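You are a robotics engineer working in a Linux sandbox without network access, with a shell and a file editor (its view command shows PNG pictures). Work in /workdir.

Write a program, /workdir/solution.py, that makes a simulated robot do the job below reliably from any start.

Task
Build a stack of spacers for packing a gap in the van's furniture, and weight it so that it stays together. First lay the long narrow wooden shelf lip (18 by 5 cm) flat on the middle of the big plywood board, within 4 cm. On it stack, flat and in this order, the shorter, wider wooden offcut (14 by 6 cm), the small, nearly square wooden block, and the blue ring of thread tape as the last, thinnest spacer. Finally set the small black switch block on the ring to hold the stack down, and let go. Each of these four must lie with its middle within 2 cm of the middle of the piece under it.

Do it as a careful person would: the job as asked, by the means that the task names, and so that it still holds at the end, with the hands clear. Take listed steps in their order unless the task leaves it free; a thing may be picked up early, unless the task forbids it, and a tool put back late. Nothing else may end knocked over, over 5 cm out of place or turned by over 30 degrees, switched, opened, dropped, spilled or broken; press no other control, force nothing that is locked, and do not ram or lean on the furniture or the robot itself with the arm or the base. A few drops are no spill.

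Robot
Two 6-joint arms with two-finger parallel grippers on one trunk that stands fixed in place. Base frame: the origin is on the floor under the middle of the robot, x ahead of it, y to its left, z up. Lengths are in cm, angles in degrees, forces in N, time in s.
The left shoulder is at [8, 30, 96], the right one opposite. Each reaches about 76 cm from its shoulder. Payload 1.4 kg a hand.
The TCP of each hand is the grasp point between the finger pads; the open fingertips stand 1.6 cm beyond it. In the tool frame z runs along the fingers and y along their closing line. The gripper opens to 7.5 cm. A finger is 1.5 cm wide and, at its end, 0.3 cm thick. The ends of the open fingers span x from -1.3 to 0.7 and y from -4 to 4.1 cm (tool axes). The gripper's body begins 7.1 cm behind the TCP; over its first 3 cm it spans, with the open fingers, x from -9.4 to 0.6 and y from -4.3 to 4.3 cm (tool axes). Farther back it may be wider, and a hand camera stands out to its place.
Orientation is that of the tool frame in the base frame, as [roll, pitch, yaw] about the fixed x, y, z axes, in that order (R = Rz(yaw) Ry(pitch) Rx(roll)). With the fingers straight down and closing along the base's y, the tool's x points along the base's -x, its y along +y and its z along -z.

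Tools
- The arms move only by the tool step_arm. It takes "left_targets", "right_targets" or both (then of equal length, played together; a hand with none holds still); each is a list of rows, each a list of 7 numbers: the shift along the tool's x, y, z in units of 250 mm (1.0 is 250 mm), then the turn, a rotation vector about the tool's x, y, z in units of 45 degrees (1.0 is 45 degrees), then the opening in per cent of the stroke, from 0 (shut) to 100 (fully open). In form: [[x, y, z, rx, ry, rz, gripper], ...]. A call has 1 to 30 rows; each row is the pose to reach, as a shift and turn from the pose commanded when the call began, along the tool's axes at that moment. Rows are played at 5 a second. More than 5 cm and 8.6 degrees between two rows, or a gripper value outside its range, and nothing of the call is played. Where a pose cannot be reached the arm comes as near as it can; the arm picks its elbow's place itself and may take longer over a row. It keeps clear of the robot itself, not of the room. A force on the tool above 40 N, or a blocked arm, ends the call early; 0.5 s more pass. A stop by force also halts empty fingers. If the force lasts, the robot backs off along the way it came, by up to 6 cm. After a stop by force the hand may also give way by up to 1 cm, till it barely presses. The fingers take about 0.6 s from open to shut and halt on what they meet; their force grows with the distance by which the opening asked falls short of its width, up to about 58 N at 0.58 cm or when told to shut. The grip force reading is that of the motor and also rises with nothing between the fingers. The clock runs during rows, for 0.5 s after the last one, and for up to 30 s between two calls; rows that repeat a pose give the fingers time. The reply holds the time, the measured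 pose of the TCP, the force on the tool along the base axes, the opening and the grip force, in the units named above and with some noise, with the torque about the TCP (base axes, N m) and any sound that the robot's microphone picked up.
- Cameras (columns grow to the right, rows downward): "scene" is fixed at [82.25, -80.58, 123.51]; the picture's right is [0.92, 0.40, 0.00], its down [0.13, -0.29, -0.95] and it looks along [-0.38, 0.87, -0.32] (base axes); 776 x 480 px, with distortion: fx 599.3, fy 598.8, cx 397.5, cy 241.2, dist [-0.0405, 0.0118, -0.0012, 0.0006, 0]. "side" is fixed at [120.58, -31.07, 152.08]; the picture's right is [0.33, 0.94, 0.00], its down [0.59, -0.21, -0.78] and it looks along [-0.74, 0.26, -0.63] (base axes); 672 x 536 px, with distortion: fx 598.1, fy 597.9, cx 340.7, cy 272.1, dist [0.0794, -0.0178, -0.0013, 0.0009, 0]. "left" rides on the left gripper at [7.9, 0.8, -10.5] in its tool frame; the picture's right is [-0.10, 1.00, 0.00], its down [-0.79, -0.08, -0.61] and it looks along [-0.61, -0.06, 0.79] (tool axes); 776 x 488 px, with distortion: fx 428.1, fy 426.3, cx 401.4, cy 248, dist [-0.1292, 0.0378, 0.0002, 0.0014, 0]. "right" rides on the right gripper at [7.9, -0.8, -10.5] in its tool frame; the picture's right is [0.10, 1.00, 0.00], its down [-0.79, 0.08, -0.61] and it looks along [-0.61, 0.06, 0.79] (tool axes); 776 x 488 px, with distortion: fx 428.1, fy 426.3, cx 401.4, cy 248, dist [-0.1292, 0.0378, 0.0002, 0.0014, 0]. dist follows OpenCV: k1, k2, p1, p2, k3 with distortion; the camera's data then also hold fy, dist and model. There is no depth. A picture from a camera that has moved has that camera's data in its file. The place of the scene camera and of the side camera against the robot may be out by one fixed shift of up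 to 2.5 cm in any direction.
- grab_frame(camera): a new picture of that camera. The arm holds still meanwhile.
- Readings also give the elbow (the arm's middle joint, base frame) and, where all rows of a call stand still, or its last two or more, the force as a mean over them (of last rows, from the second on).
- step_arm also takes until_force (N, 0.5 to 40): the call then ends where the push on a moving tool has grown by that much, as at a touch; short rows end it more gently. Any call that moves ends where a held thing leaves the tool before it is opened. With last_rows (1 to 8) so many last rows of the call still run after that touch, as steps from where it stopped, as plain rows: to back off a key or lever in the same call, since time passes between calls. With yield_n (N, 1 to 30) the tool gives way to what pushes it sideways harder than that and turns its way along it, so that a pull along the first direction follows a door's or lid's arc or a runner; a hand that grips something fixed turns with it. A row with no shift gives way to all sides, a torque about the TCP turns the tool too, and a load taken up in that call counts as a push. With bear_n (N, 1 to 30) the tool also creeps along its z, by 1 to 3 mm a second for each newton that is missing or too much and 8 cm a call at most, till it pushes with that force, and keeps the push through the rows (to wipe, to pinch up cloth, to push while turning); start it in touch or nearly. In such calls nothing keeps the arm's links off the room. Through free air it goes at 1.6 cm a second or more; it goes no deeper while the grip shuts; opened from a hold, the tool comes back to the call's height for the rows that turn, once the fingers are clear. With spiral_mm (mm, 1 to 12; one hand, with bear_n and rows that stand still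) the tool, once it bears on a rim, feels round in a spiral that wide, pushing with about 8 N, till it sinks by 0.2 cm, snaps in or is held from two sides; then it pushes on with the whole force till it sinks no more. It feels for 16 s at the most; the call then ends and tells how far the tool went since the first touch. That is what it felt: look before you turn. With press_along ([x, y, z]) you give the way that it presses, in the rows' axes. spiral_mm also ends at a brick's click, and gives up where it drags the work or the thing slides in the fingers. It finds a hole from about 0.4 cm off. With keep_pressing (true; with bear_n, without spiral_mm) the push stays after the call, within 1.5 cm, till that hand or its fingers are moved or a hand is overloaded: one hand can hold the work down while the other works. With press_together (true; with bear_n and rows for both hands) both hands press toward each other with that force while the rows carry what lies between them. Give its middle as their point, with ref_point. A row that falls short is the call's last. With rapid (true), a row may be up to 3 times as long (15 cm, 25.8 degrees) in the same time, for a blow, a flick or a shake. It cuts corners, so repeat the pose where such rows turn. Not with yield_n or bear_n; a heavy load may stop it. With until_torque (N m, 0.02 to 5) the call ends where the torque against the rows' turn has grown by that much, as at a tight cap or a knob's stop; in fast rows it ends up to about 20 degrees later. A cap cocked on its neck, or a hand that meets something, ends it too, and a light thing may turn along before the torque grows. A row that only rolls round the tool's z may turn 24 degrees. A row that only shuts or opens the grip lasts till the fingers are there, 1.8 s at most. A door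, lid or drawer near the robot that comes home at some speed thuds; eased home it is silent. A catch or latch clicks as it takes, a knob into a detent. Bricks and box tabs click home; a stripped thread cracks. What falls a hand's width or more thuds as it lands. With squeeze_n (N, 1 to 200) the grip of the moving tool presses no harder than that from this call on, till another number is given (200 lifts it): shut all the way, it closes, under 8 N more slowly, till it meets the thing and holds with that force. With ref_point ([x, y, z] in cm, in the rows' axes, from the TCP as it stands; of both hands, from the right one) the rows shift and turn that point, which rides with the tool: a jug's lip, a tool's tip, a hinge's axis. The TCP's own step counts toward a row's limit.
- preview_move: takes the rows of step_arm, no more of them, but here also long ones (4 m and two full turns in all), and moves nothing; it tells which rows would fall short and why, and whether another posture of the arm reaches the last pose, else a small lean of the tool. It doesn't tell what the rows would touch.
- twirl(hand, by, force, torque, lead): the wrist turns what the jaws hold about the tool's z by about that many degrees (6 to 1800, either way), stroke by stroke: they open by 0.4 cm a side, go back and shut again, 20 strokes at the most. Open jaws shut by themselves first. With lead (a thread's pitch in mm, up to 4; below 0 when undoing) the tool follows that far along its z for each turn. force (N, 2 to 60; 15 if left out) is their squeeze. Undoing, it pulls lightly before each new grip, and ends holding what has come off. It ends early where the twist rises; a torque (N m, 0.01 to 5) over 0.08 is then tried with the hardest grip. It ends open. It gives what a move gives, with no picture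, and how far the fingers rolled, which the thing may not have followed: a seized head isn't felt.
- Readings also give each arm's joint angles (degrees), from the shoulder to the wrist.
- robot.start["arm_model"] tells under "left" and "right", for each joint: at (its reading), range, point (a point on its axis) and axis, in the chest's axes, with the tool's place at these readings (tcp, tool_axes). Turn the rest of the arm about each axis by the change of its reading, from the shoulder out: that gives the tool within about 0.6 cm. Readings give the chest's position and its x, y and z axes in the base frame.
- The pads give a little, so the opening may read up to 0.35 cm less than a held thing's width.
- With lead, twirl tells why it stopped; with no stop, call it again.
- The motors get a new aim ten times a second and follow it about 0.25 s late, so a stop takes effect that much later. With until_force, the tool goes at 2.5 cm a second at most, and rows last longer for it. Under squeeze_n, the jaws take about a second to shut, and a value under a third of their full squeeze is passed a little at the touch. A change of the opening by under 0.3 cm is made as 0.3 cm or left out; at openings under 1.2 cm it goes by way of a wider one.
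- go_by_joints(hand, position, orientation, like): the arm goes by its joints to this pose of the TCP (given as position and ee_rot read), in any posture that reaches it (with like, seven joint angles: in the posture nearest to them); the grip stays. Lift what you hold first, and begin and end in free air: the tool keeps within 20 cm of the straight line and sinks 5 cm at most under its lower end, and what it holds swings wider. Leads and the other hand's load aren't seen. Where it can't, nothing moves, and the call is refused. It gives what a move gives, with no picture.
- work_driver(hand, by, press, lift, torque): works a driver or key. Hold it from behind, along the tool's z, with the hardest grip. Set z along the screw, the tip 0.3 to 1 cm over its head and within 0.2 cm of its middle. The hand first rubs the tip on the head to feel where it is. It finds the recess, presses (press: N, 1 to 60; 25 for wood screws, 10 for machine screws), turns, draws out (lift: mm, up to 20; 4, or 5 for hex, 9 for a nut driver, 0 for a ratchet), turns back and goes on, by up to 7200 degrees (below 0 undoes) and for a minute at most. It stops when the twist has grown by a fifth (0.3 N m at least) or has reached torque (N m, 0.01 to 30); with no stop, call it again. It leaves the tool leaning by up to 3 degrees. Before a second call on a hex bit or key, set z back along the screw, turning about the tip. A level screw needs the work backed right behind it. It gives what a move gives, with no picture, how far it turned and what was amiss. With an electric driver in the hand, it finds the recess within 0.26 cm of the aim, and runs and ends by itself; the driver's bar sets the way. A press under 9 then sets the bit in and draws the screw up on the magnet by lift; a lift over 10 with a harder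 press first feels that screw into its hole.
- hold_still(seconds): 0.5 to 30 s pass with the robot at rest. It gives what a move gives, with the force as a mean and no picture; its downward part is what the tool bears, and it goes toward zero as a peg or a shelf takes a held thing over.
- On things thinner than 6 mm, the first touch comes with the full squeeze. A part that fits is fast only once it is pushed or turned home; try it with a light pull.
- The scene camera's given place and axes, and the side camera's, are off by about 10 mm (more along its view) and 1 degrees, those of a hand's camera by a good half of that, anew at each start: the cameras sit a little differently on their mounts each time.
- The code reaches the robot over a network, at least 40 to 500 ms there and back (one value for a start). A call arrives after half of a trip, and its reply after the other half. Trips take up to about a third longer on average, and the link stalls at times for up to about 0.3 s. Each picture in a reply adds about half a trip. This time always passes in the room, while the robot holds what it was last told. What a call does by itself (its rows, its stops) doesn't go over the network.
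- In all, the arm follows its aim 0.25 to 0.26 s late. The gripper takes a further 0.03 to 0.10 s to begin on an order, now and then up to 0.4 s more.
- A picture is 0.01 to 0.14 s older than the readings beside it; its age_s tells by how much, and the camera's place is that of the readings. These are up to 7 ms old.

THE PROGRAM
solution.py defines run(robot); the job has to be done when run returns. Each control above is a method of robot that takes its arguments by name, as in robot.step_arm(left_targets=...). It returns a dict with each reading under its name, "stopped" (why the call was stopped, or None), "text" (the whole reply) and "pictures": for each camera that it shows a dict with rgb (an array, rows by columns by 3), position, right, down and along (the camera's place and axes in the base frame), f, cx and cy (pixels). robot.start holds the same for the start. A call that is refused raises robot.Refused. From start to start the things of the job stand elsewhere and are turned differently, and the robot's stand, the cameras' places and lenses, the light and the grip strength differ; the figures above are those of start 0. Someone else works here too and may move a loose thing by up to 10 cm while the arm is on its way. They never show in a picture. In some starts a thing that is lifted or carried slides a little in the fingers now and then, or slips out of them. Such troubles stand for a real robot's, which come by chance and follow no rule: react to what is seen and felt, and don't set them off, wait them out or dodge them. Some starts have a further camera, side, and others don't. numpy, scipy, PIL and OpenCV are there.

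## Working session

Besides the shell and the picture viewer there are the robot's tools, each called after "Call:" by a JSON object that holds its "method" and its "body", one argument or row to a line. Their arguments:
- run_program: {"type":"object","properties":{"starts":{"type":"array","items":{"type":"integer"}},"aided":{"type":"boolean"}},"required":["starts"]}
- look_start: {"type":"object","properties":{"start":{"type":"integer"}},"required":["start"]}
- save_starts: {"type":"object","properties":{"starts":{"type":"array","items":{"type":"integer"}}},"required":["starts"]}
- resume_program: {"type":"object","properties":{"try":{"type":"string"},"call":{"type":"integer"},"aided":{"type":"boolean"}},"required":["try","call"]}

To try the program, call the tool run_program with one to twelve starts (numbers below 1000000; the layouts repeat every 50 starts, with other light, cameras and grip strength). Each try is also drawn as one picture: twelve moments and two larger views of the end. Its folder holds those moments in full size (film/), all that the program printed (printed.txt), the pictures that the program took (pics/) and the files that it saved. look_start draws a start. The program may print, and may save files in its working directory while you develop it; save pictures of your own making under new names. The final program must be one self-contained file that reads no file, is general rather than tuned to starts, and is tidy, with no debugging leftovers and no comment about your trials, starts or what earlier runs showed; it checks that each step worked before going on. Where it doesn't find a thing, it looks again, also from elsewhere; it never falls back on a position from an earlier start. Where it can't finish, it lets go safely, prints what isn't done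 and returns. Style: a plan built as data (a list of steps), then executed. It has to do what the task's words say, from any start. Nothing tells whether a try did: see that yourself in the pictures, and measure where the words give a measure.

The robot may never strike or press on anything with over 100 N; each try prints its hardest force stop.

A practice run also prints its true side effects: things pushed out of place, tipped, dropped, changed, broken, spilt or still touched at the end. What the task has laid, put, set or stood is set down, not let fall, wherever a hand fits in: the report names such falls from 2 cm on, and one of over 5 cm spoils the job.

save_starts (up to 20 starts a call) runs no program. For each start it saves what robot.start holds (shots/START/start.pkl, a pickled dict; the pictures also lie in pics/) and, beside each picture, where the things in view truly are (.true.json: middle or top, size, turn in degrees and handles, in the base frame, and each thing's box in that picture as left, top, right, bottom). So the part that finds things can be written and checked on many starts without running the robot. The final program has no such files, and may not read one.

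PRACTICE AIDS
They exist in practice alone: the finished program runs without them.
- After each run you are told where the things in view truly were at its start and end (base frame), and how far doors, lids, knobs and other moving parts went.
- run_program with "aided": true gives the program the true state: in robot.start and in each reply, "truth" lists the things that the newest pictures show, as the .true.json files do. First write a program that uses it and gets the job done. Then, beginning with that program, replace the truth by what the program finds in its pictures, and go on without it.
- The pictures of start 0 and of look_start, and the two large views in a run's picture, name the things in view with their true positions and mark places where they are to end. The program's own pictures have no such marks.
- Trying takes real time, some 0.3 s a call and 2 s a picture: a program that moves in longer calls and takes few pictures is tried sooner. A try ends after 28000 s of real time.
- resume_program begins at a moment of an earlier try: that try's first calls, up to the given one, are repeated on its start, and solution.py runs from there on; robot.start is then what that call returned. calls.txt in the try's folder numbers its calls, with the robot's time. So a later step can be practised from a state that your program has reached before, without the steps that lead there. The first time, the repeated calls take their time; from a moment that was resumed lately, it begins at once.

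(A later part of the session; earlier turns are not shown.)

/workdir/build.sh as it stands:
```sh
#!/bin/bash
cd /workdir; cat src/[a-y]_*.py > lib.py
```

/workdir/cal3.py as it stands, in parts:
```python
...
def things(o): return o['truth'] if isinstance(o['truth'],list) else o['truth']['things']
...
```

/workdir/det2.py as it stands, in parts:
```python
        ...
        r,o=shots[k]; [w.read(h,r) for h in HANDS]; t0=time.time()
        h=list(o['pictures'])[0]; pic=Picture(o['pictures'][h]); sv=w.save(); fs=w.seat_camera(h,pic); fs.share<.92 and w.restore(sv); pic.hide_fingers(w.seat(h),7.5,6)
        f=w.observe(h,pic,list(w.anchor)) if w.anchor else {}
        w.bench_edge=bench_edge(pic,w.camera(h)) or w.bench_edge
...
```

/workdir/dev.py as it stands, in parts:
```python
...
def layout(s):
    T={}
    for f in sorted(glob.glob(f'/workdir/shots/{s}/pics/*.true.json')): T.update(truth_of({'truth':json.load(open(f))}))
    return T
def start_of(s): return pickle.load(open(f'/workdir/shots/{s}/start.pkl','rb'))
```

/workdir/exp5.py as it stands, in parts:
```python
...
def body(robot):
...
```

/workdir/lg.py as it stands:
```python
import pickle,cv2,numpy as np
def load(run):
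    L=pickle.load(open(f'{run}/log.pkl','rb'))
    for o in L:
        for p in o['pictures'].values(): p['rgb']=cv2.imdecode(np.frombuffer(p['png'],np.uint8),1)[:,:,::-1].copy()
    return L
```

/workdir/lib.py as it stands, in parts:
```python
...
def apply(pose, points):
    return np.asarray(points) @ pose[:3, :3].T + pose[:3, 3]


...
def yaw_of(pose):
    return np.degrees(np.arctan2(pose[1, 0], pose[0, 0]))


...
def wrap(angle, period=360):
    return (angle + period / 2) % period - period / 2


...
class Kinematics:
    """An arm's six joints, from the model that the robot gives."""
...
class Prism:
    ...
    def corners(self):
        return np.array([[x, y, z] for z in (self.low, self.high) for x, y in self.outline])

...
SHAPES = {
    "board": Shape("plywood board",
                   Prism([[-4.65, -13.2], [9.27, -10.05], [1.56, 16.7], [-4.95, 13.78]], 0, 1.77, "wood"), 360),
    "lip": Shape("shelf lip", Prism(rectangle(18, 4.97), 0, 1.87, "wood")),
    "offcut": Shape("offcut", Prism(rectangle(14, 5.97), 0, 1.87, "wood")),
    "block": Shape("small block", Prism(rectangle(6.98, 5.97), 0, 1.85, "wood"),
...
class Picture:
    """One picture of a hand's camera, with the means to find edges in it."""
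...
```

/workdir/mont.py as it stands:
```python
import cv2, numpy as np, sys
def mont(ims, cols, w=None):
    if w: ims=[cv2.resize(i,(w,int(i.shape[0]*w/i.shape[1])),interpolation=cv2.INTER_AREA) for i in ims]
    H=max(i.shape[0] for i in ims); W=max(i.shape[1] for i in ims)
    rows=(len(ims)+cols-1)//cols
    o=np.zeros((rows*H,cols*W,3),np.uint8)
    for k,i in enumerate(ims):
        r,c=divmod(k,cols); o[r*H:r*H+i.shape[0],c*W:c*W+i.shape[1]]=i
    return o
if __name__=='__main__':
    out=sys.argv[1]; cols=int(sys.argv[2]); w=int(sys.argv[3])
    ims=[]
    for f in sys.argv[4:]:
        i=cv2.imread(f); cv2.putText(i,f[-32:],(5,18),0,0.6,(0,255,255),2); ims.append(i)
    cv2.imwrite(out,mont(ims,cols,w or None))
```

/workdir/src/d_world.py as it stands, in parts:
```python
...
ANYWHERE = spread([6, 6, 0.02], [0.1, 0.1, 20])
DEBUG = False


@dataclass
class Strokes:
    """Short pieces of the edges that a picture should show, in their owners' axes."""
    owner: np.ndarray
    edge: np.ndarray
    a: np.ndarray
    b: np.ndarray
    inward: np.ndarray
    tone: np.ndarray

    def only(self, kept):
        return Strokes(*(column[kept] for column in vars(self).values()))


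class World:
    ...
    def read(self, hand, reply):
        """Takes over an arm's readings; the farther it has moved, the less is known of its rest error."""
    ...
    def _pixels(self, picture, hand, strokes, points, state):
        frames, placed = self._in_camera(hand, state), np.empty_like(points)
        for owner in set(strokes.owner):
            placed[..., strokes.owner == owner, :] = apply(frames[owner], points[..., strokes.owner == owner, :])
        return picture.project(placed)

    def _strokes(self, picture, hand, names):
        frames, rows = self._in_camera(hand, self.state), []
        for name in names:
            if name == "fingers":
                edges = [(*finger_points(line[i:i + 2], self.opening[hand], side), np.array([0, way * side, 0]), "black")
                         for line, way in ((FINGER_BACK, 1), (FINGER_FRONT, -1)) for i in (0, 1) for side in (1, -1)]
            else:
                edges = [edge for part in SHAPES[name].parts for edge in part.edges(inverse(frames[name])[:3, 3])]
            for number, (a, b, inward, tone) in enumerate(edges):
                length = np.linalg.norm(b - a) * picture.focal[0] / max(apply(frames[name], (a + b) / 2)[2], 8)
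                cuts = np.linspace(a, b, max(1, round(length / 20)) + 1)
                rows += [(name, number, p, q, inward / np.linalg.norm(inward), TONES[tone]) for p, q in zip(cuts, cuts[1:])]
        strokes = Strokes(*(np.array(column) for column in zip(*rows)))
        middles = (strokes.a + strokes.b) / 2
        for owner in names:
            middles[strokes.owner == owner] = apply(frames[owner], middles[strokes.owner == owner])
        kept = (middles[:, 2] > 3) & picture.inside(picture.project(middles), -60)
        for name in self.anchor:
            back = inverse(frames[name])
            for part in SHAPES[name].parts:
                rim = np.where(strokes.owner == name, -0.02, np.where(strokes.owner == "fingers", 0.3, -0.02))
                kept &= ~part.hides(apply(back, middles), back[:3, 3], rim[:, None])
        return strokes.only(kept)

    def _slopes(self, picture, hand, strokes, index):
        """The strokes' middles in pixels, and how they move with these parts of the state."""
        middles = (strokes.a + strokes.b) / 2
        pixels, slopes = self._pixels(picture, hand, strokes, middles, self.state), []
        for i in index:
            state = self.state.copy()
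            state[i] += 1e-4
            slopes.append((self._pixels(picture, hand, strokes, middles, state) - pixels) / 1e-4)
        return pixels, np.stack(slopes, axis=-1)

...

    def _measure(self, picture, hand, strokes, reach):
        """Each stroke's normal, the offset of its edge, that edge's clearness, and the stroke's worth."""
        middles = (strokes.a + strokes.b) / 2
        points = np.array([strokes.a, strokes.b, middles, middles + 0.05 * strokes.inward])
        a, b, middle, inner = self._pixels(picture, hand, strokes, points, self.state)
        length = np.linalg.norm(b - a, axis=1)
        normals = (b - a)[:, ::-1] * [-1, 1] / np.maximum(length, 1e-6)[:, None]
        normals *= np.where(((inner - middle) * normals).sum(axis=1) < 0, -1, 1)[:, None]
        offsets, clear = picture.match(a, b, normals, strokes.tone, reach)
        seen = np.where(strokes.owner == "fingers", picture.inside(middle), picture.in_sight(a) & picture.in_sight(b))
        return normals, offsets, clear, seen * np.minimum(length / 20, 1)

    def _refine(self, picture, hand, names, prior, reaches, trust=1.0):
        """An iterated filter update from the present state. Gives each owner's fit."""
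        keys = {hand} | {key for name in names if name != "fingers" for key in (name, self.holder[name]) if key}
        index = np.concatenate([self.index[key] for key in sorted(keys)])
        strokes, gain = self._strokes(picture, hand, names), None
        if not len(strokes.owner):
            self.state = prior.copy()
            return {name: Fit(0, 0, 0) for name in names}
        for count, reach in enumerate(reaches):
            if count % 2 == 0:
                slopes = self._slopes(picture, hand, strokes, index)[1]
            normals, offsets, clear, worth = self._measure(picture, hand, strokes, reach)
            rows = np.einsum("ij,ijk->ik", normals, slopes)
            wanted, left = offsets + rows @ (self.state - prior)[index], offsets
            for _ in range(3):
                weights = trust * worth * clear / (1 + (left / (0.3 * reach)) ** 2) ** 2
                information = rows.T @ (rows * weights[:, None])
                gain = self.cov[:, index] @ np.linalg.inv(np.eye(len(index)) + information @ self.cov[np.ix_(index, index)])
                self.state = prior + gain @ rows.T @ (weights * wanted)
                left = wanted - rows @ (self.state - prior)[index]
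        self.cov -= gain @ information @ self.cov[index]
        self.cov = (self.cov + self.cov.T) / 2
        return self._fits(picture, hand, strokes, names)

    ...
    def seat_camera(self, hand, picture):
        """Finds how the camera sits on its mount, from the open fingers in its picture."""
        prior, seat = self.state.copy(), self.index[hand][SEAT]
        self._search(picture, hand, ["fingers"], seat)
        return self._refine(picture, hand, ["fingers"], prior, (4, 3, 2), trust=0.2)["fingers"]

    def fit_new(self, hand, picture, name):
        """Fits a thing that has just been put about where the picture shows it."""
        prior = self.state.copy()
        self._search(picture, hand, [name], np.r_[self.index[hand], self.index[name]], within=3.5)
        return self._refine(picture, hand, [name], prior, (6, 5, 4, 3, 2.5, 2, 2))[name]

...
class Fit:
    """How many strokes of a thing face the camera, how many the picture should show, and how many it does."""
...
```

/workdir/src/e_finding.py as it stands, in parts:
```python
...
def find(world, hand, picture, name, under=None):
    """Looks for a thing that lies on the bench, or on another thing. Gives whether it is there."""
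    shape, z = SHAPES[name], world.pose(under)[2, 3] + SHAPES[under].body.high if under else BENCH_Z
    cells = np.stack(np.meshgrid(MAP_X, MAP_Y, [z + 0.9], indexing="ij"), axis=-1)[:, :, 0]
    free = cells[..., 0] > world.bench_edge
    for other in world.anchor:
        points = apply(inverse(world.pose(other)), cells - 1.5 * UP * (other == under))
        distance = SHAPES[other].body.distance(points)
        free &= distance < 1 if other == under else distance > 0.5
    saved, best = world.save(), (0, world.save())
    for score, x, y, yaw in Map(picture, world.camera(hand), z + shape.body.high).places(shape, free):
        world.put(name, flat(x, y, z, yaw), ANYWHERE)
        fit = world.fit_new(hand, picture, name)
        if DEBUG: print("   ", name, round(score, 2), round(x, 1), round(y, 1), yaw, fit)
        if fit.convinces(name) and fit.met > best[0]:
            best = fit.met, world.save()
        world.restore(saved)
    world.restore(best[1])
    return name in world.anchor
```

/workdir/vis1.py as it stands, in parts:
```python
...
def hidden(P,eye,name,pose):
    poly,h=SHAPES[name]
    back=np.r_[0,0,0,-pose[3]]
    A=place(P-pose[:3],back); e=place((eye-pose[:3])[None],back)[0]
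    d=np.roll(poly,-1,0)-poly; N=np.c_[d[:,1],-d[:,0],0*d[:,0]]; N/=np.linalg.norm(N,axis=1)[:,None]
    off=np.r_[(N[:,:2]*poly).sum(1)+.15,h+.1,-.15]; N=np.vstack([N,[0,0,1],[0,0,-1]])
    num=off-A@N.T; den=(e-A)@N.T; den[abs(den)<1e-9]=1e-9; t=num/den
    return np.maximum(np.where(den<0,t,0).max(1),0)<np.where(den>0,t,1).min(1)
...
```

```bash
cd /workdir && python3 - <<'E'
s=open('src/d_world.py').read()
a=s.index('    def _slopes(self'); b=s.index('    def _measure(self')
s=s[:a]+'''    def _slopes(self, picture, hand, strokes):
        """The strokes' middles in pixels, and how they move with each part of the state."""
        middles, owners = (strokes.a + strokes.b) / 2, set(strokes.owner) - {"fingers"}
        pixels = self._pixels(picture, hand, strokes, middles, self.state)
        slopes = np.zeros((*pixels.shape, len(self.state)))
        for key in {hand} | owners | {self.holder[name] or hand for name in owners}:
            for i in self.index[key]:
                state = self.state.copy()
                state[i] += 1e-4
                slopes[..., i] = (self._pixels(picture, hand, strokes, middles, state) - pixels) / 1e-4
        return pixels, slopes

    def _search(self, picture, hand, strokes, within):
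        """Moves the state to where the edges fit best, within its spread and about so many pixels."""
        pixels, slopes = self._slopes(picture, hand, strokes)
        values, vectors = np.linalg.eigh(self.cov)
        root = vectors * np.sqrt(values.clip(0))
        _, sizes, ways = np.linalg.svd((slopes @ root).reshape(-1, len(root)), full_matrices=False)
        sizes /= np.sqrt(len(pixels))
        if sizes[0] < 0.6:
            return
        shrink = (within / np.hypot(sizes, within))[sizes > 0.5]
        ways, sizes = root @ ways[sizes > 0.5].T * shrink, sizes[sizes > 0.5] * shrink
        moves = (slopes @ ways).reshape(-1, len(sizes)).T.astype(np.float32) / 2
        a, b = self._pixels(picture, hand, strokes, np.array([strokes.a, strokes.b]), self.state)
        weights = np.minimum(np.linalg.norm(b - a, axis=1) / 20, 1.3).astype(np.float32)
        direction = np.rint(np.arctan2((b - a)[:, 0], (a - b)[:, 1]) / np.pi * Picture.DIRECTIONS).astype(int)
        blind = np.ones(picture.maps.shape[2:], bool)
        blind[2:-2, 2:-2] = False if "fingers" in strokes.owner else picture.hidden[::2, ::2][2:-2, 2:-2] > 0
        maps = np.where(blind, np.float32(0.08), picture.maps)
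        guesses = 1.3 * self.random.standard_normal((int(np.clip(6 * np.prod(1 + sizes / 3), 500, 20000)), len(sizes)))
        guesses[0] = 0
        for level, jitter, kept in SEARCH_ROUNDS:
            spots = (guesses.astype(np.float32) @ moves).reshape(len(guesses), -1, 2) + (pixels / 2 + 0.25).astype(np.float32)
            x, y = (spots[..., i].clip(0, blind.shape[1 - i] - 1).astype(np.int32) for i in (0, 1))
            score = maps[level][direction % Picture.DIRECTIONS, y, x] @ weights - 0.12 * (guesses ** 2).sum(axis=1)
            best = guesses[np.argsort(-score)[:kept]]
            guesses = np.tile(best, (2000 // kept, 1))
            guesses[len(best):] += self.random.standard_normal(guesses[len(best):].shape) * np.minimum(jitter / sizes, 0.5)
        if DEBUG: print('      search', set(strokes.owner), sizes.round(1), best[0].round(1), round(float(score.max()),1), len(pixels))
        self.state += ways @ best[0]

'''+s[b:]
a=s.index('    def _refine(self'); b=s.index('@dataclass\nclass Fit')
s=s[:a]+'''    def _refine(self, picture, hand, strokes, prior, trust):
        """An iterated filter update, from the present state on."""
        for count, reach in enumerate((5, 4, 3, 2.5, 2, 2)):
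            if count % 2 == 0:
                slopes = self._slopes(picture, hand, strokes)[1]
            normals, offsets, clear, worth = self._measure(picture, hand, strokes, reach)
            rows = np.einsum("ij,ijk->ik", normals, slopes)
            wanted, left = offsets + rows @ (self.state - prior), offsets
            for _ in range(3):
                weights = trust * worth * clear / (1 + (left / (0.3 * reach)) ** 2) ** 2
                information = rows.T @ (rows * weights[:, None])
                gain = self.cov @ np.linalg.inv(np.eye(len(prior)) + information @ self.cov)
                self.state = prior + gain @ rows.T @ (weights * wanted)
                left = wanted - rows @ (self.state - prior)
        self.cov = (gain + gain.T) / 2

    def fits(self, picture, hand, names):
        """How well the picture bears out each of these things."""
        strokes = self._strokes(picture, hand, names)
        if not len(strokes.owner):
            return {name: Fit(0, 0, 0) for name in names}
        _, offsets, clear, worth = self._measure(picture, hand, strokes, 2.5)
        met = worth * np.minimum(clear / 0.6, 1) * np.clip(2 - abs(offsets), 0, 1)
        a, b = self._pixels(picture, hand, strokes, np.array([strokes.a, strokes.b]), self.state)
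        whole = np.minimum(np.linalg.norm(b - a, axis=1) / 20, 1)
        return {name: Fit(*(float(part[strokes.owner == name].sum()) for part in (whole, worth, met))) for name in names}

    def observe(self, picture, hand, names, within=1e6, trust=1.0):
        """Fits these things, or the fingers, to a picture. Gives the fit of each."""
        prior, strokes = self.state.copy(), self._strokes(picture, hand, names)
        if len(strokes.owner) > 3:
            self._search(picture, hand, strokes, within)
            strokes = self._strokes(picture, hand, names)
        if len(strokes.owner) > 3:
            self._refine(picture, hand, strokes, prior, trust)
        else:
            self.state = prior
        return self.fits(picture, hand, names)


'''+s[b:]
s=s.replace("DEBUG = False\n","DEBUG = False\n\n# The search for edges: per round the blur, the next round's jitter in pixels, and how many guesses it keeps.\nSEARCH_ROUNDS = ((0, 4, 200), (0, 3, 150), (0, 2, 100), (1, 1.5, 60), (1, 1, 40), (2, 0.7, 20), (2, 0.4, 8), (2, 0, 1))\n")
s=s.replace('''        strokes = Strokes(*(np.array(column) for column in zip(*rows)))
''','''        if not rows:
            return Strokes(*[np.zeros(0)] * 5)
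        strokes = Strokes(*(np.array(column) for column in zip(*rows)))
''')
s=s.replace("    edge: np.ndarray\n","").replace("for number, (a, b, inward, tone) in enumerate(edges):","for a, b, inward, tone in edges:").replace("rows += [(name, number, p, q,","rows += [(name, p, q,")
s=s.replace('''                rim = np.where(strokes.owner == name, -0.02, np.where(strokes.owner == "fingers", 0.3, -0.02))
''','''                rim = np.where(strokes.owner == "fingers", 0.3, -0.02)
''')
open('src/d_world.py','w').write(s)
s=open('src/e_finding.py').read()
s=s.replace("world.fit_new(hand, picture, name)","world.observe(picture, hand, [name], within=3.5)[name]")
open('src/e_finding.py','w').write(s)
s=open('det2.py').read()
s=s.replace("w.seat_camera(h,pic)","w.observe(pic,h,['fingers'],trust=.2)['fingers']").replace("w.observe(h,pic,","w.observe(pic,h,")
open('det2.py','w').write(s)
E
./build.sh; OMP_NUM_THREADS=1 python3 det2.py | cut -c1-170
```

```text
110 l fing 0.56 old  new ['boa', 'off', 'rin', 'swi'] edge -6.2 2.8s
110 r fing 0.68 old boa1.00 off1.00 rin0.79 new ['lip', 'blo'] edge -6.2 1.3s
    err boa [ 0.09 -0.03] -0 off [ 0.05 -0.07] -0 rin [ 0.02 -0.03] -0 swi [-0.03 -0.  ] 0 lip [ 0.14 -0.04] 0 blo [ 0.05 -0.06] -0 
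110 r fing 0.68 old  new ['boa', 'lip', 'off', 'blo', 'rin'] edge -7.1 2.9s
110 l fing 0.53 old boa0.99 lip1.00 off1.00 blo1.00 rin0.93 new ['swi'] edge -6.8 0.5s
    err boa [ 0.09 -0.02] -0 lip [ 0.11 -0.01] 0 off [ 0.07 -0.07] -0 blo [ 0.06 -0.06] -0 rin [ 0.04 -0.01] -0 swi [0.12 0.02] -0 
112 l fing 0.49 old  new ['boa', 'lip', 'off', 'rin', 'swi'] edge -6.8 2.9s
112 r fing 0.48 old boa1.00 lip0.99 off1.00 rin0.78 swi0.90 new ['blo'] edge -5.9 0.8s
    err boa [0.28 0.2 ] 0 lip [0.09 0.18] 0 off [0.32 0.15] 0 rin [0.22 0.2 ] 0 swi [0.09 0.16] -0 blo [0.27 0.12] 0 
112 r fing 0.50 old  new ['boa', 'lip', 'off', 'blo', 'rin', 'swi'] edge -5.0 2.9s
112 l fing 0.49 old boa1.00 lip0.99 off1.00 blo1.00 rin0.92 swi0.79 new [] edge -5.9 0.3s
    err boa [0.31 0.15] 0 lip [0.17 0.16] 0 off [0.32 0.1 ] 0 blo [0.28 0.1 ] 0 rin [0.25 0.14] 0 swi [0.2 0.1] -2 
115 l fing 0.96 old  new ['boa', 'lip', 'off', 'rin', 'swi'] edge -6.1 3.0s
115 r fing 0.98 old boa1.00 lip1.00 off1.00 rin0.85 new ['blo'] edge -5.8 0.8s
    err boa [0.12 0.01] 0 lip [0.01 0.  ] -0 off [ 0.19 -0.05] 0 rin [0.1  0.01] 0 swi [0.01 0.02] 0 blo [ 0.12 -0.05] 0 
115 r fing 0.98 old  new ['boa', 'lip', 'off', 'blo', 'rin'] edge -5.8 2.9s
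115 l fing 0.96 old boa1.00 lip1.00 off1.00 rin0.84 new ['swi'] edge -6.1 0.5s
    err boa [0.13 0.02] 0 lip [0.05 0.1 ] -0 off [ 0.17 -0.03] 0 blo [ 0.12 -0.03] 0 rin [0.1  0.03] 0 swi [0.02 0.04] 0 
126 l fing 0.71 old  new ['boa', 'lip', 'off', 'blo', 'rin', 'swi'] edge -6.2 3.0s
126 r fing 0.43 old boa0.99 lip0.99 off1.00 blo0.96 rin0.72 new [] edge -5.6 0.2s
    err boa [0.12 0.65] 1 lip [-0.31  0.56] 1 off [0.48 0.58] 1 blo [0.21 0.5 ] 1 rin [0.06 0.54] -0 swi [-0.22  0.44] 1 
126 r fing 0.43 old  new ['boa', 'lip', 'off', 'blo', 'rin'] edge -6.5 2.8s
126 l fing 0.71 old boa0.97 lip1.00 off1.00 blo1.00 rin0.94 new ['swi'] edge -6.8 0.6s
    err boa [0.11 0.59] 1 lip [-0.28  0.51] 1 off [0.44 0.52] 1 blo [0.19 0.43] 1 rin [0.05 0.5 ] -0 swi [-0.21  0.41] 1 
130 l fing 0.90 old  new ['boa', 'rin', 'swi'] edge -6.1 2.7s
130 r fing 0.76 old boa1.00 rin0.97 new ['lip', 'off'] edge -6.1 1.9s
130 r fing 0.58 old boa1.00 rin0.66 off0.94 new ['blo'] edge -6.1 0.8s
    err boa [-0.08  0.13] 0 rin [-0.13  0.13] -0 swi [-0.19  0.14] 0 lip [-0.16  0.14] -0 off [-0.03  0.11] -0 blo [-0.03  0.05] -0 
130 r fing 0.80 old  new ['boa', 'lip', 'off', 'rin'] edge -6.1 2.9s
130 l fing 0.90 old boa1.00 lip0.86 off1.00 rin0.95 new ['swi'] edge -6.4 1.1s
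130 r fing 0.65 old boa1.00 off0.94 rin0.74 new ['blo'] edge -6.1 0.8s
    err boa [-0.06  0.08] 0 lip [-0.1   0.13] -0 off [-0.04  0.06] -0 rin [-0.1  0.1] -0 swi [0.23 0.09] -0 blo [-0.02  0.02] -0 
135 l fing 0.86 old  new ['boa', 'lip', 'off', 'rin', 'swi'] edge -7.1 2.9s
135 r fing 0.89 old boa1.00 lip0.83 off1.00 rin0.90 swi0.98 new ['blo'] edge -5.6 0.8s
    err boa [0.31 0.28] 0 lip [0.12 0.28] 0 off [0.38 0.19] 0 rin [0.24 0.26] 0 swi [0.12 0.29] 0 blo [0.31 0.22] 0 
135 r fing 0.89 old  new ['boa', 'off', 'blo', 'rin', 'swi'] edge -5.0 3.0s
135 l fing 0.86 old boa1.00 off1.00 blo0.98 rin0.96 swi0.97 new ['lip'] edge -6.8 0.7s
    err boa [0.33 0.25] 0 off [0.39 0.15] 0 blo [0.32 0.19] 0 rin [0.26 0.24] 0 swi [0.21 0.25] 3 lip [0.13 0.26] 0 
139 l fing 0.98 old  new ['boa', 'lip', 'rin', 'swi'] edge -6.1 3.0s
139 r fing 0.96 old boa1.00 lip1.00 rin0.95 new ['off'] edge -5.8 1.4s
139 r fing 0.98 old boa1.00 off0.94 new ['blo'] edge -6.1 0.8s
    err boa [ 0.04 -0.08] 0 lip [ 0.1  -0.01] 0 rin [ 0.01 -0.08] -0 swi [-0.05 -0.03] -0 off [ 0.06 -0.1 ] 0 blo [ 0.05 -0.13] -1 
139 r fing 0.96 old  new ['boa', 'lip', 'off', 'rin'] edge -5.8 2.9s
139 l fing 0.98 old boa0.99 lip1.00 off1.00 rin0.91 new ['swi'] edge -5.8 1.0s
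139 r fing 0.98 old boa1.00 off0.94 new ['blo'] edge -6.1 0.8s
    err boa [ 0.04 -0.07] 0 lip [ 0.08 -0.  ] 0 off [ 0.06 -0.11] 0 rin [ 0.01 -0.07] -0 swi [-0.05 -0.04] -0 blo [ 0.05 -0.14] -0 
158 l fing 0.87 old  new ['boa', 'lip', 'off', 'rin', 'swi'] edge -7.1 3.0s
158 r fing 0.76 old boa1.00 lip1.00 off1.00 rin0.75 swi0.92 new ['blo'] edge -5.9 0.8s
    err boa [ 0.16 -0.09] 0 lip [ 0.08 -0.02] 1 off [ 0.19 -0.14] 0 rin [ 0.12 -0.08] -0 swi [-0.02 -0.03] 0 blo [ 0.16 -0.13] 0 
158 r fing 0.76 old  new ['boa', 'lip', 'off', 'blo', 'rin', 'swi'] edge -5.9 3.0s
158 l fing 0.86 old boa1.00 lip0.98 off1.00 blo1.00 rin0.94 swi0.87 new [] edge -6.8 0.2s
    err boa [ 0.16 -0.08] 0 lip [ 0.08 -0.04] 1 off [ 0.19 -0.15] 0 blo [ 0.16 -0.13] 0 rin [ 0.12 -0.09] -0 swi [-0.03 -0.04] -1 
```

```bash
cd /workdir && python3 - <<'E'
from dev import *
for s in range(40):
    T=layout(s); x0,y0=T['ring'][:2,3]; c=apply(T['lip'],SHAPES['lip'].body.corners()); o=apply(T['offcut'],SHAPES['offcut'].body.corners())
    print(s,f"x0 {x0:.0f} y0 {y0:2.0f} lip {T['lip'][0,3]:.0f},{T['lip'][1,3]:.0f},{wrap(yaw_of(T['lip']),180):3.0f} rel x {c[:,0].min()-x0:3.0f}..{c[:,0].max()-x0:2.0f} y {c[:,1].min()-y0:.0f} off rel {T['offcut'][0,3]-x0:2.0f},{T['offcut'][1,3]-y0:.0f}",end=' | ' if s%2==0 else '\n')
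st=start_of(0); k=Kinematics(st,'left'); print(k.at,k.range,k.axes,k.points); k=Kinematics(st,'right'); print(k.axes)
E
```

```text
0 x0 53 y0 -5 lip 55,29, 36 rel x  -7..11 y 27 off rel  8,-33 | 1 x0 48 y0  0 lip 58,26, 38 rel x   1..18 y 18 off rel  6,-30
2 x0 43 y0  0 lip 44,36, 17 rel x  -8..11 y 31 off rel  2,-32 | 3 x0 48 y0  0 lip 53,26, 45 rel x  -3..13 y 18 off rel  6,-33
4 x0 48 y0  0 lip 59,33,-10 rel x   1..20 y 29 off rel  7,-35 | 5 x0 48 y0  0 lip 52,32,-10 rel x  -5..13 y 28 off rel  9,-32
6 x0 53 y0  5 lip 65,40, 69 rel x   7..18 y 26 off rel  8,-33 | 7 x0 53 y0  0 lip 64,32, 76 rel x   7..16 y 22 off rel 10,-29
8 x0 53 y0 -5 lip 53,23, 47 rel x  -8.. 8 y 20 off rel  2,-26 | 9 x0 48 y0  0 lip 54,32,-13 rel x  -4..15 y 27 off rel  4,-31
10 x0 53 y0  5 lip 64,32,-41 rel x   3..20 y 19 off rel 10,-26 | 11 x0 48 y0  0 lip 57,30,-86 rel x   6..12 y 21 off rel  8,-36
12 x0 53 y0  5 lip 52,39,-53 rel x  -8.. 7 y 25 off rel  9,-27 | 13 x0 48 y0  0 lip 58,31, 73 rel x   5..15 y 22 off rel  7,-24
14 x0 48 y0  5 lip 52,35, 50 rel x  -4..11 y 21 off rel  5,-30 | 15 x0 43 y0  0 lip 54,35,-68 rel x   6..17 y 26 off rel 11,-29
16 x0 43 y0 -5 lip 53,27,-69 rel x   4..15 y 23 off rel  4,-28 | 17 x0 48 y0  0 lip 56,33,-85 rel x   5..12 y 24 off rel  3,-26
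18 x0 48 y0  0 lip 53,37,  0 rel x  -4..14 y 34 off rel  3,-25 | 19 x0 48 y0  0 lip 53,25, 17 rel x  -5..14 y 20 off rel  5,-31
20 x0 53 y0  0 lip 64,29,-76 rel x   6..15 y 20 off rel  7,-28 | 21 x0 43 y0  5 lip 49,34, 20 rel x  -3..15 y 24 off rel  4,-26
22 x0 48 y0 -5 lip 54,22, 27 rel x  -3..15 y 21 off rel  4,-30 | 23 x0 48 y0  0 lip 50,27, 44 rel x  -6..11 y 19 off rel  3,-29
24 x0 48 y0  0 lip 53,34, 60 rel x  -2..12 y 25 off rel  7,-32 | 25 x0 48 y0  0 lip 61,32,-58 rel x   6..20 y 24 off rel  8,-34
26 x0 53 y0  5 lip 65,32,-54 rel x   5..19 y 18 off rel  8,-30 | 27 x0 43 y0  0 lip 48,28, 31 rel x  -4..14 y 21 off rel  5,-33
28 x0 48 y0  0 lip 61,32, 88 rel x  10..16 y 23 off rel  4,-29 | 29 x0 53 y0 -5 lip 62,22,-18 rel x  -1..18 y 22 off rel  3,-27
30 x0 43 y0 -5 lip 48,31, 78 rel x   1..10 y 26 off rel  5,-25 | 31 x0 48 y0  0 lip 57,37,-62 rel x   2..15 y 28 off rel  6,-34
32 x0 48 y0 -5 lip 51,23, 72 rel x  -2.. 8 y 19 off rel  2,-29 | 33 x0 48 y0 -5 lip 54,31, 39 rel x  -2..15 y 29 off rel  7,-26
34 x0 43 y0  0 lip 53,30, 39 rel x   2..19 y 22 off rel  2,-27 | 35 x0 53 y0 -5 lip 53,24,-35 rel x  -9.. 9 y 22 off rel  6,-36
36 x0 53 y0  5 lip 55,33, -2 rel x  -7..11 y 25 off rel  4,-33 | 37 x0 48 y0  5 lip 59,33, 39 rel x   3..20 y 21 off rel  4,-31
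38 x0 48 y0  5 lip 56,34,-64 rel x   2..14 y 20 off rel 11,-35 | 39 x0 43 y0 -5 lip 53,28, -2 rel x   1..19 y 30 off rel  2,-32
[-0.29 26.37 92.75 60.68 90.42 -0.2 ] [[-148.  173.]
 [ -88.  118.]
 [   2.  175.]
 [ -88.   88.]
 [   2.  178.]
 [-118.  118.]] [[ 0.    0.   -1.  ]
 [-0.01  1.    0.  ]
 [-0.01  1.    0.  ]
 [-0.01  1.    0.  ]
 [ 1.    0.01  0.  ]
 [-0.   -0.01  1.  ]] [[  5.99  30.02  91.92]
 [  7.99  30.03  96.01]
 [ 19.72  30.09 119.66]
 [ 44.04  30.21 112.98]
 [ 48.01  30.23 105.59]
 [ 44.08  30.24 102.05]]
[[ 0.    0.    1.  ]
 [ 0.    1.    0.  ]
 [ 0.    1.    0.  ]
 [ 0.    1.    0.  ]
 [-1.    0.    0.  ]
 [-0.    0.01 -1.  ]]
```

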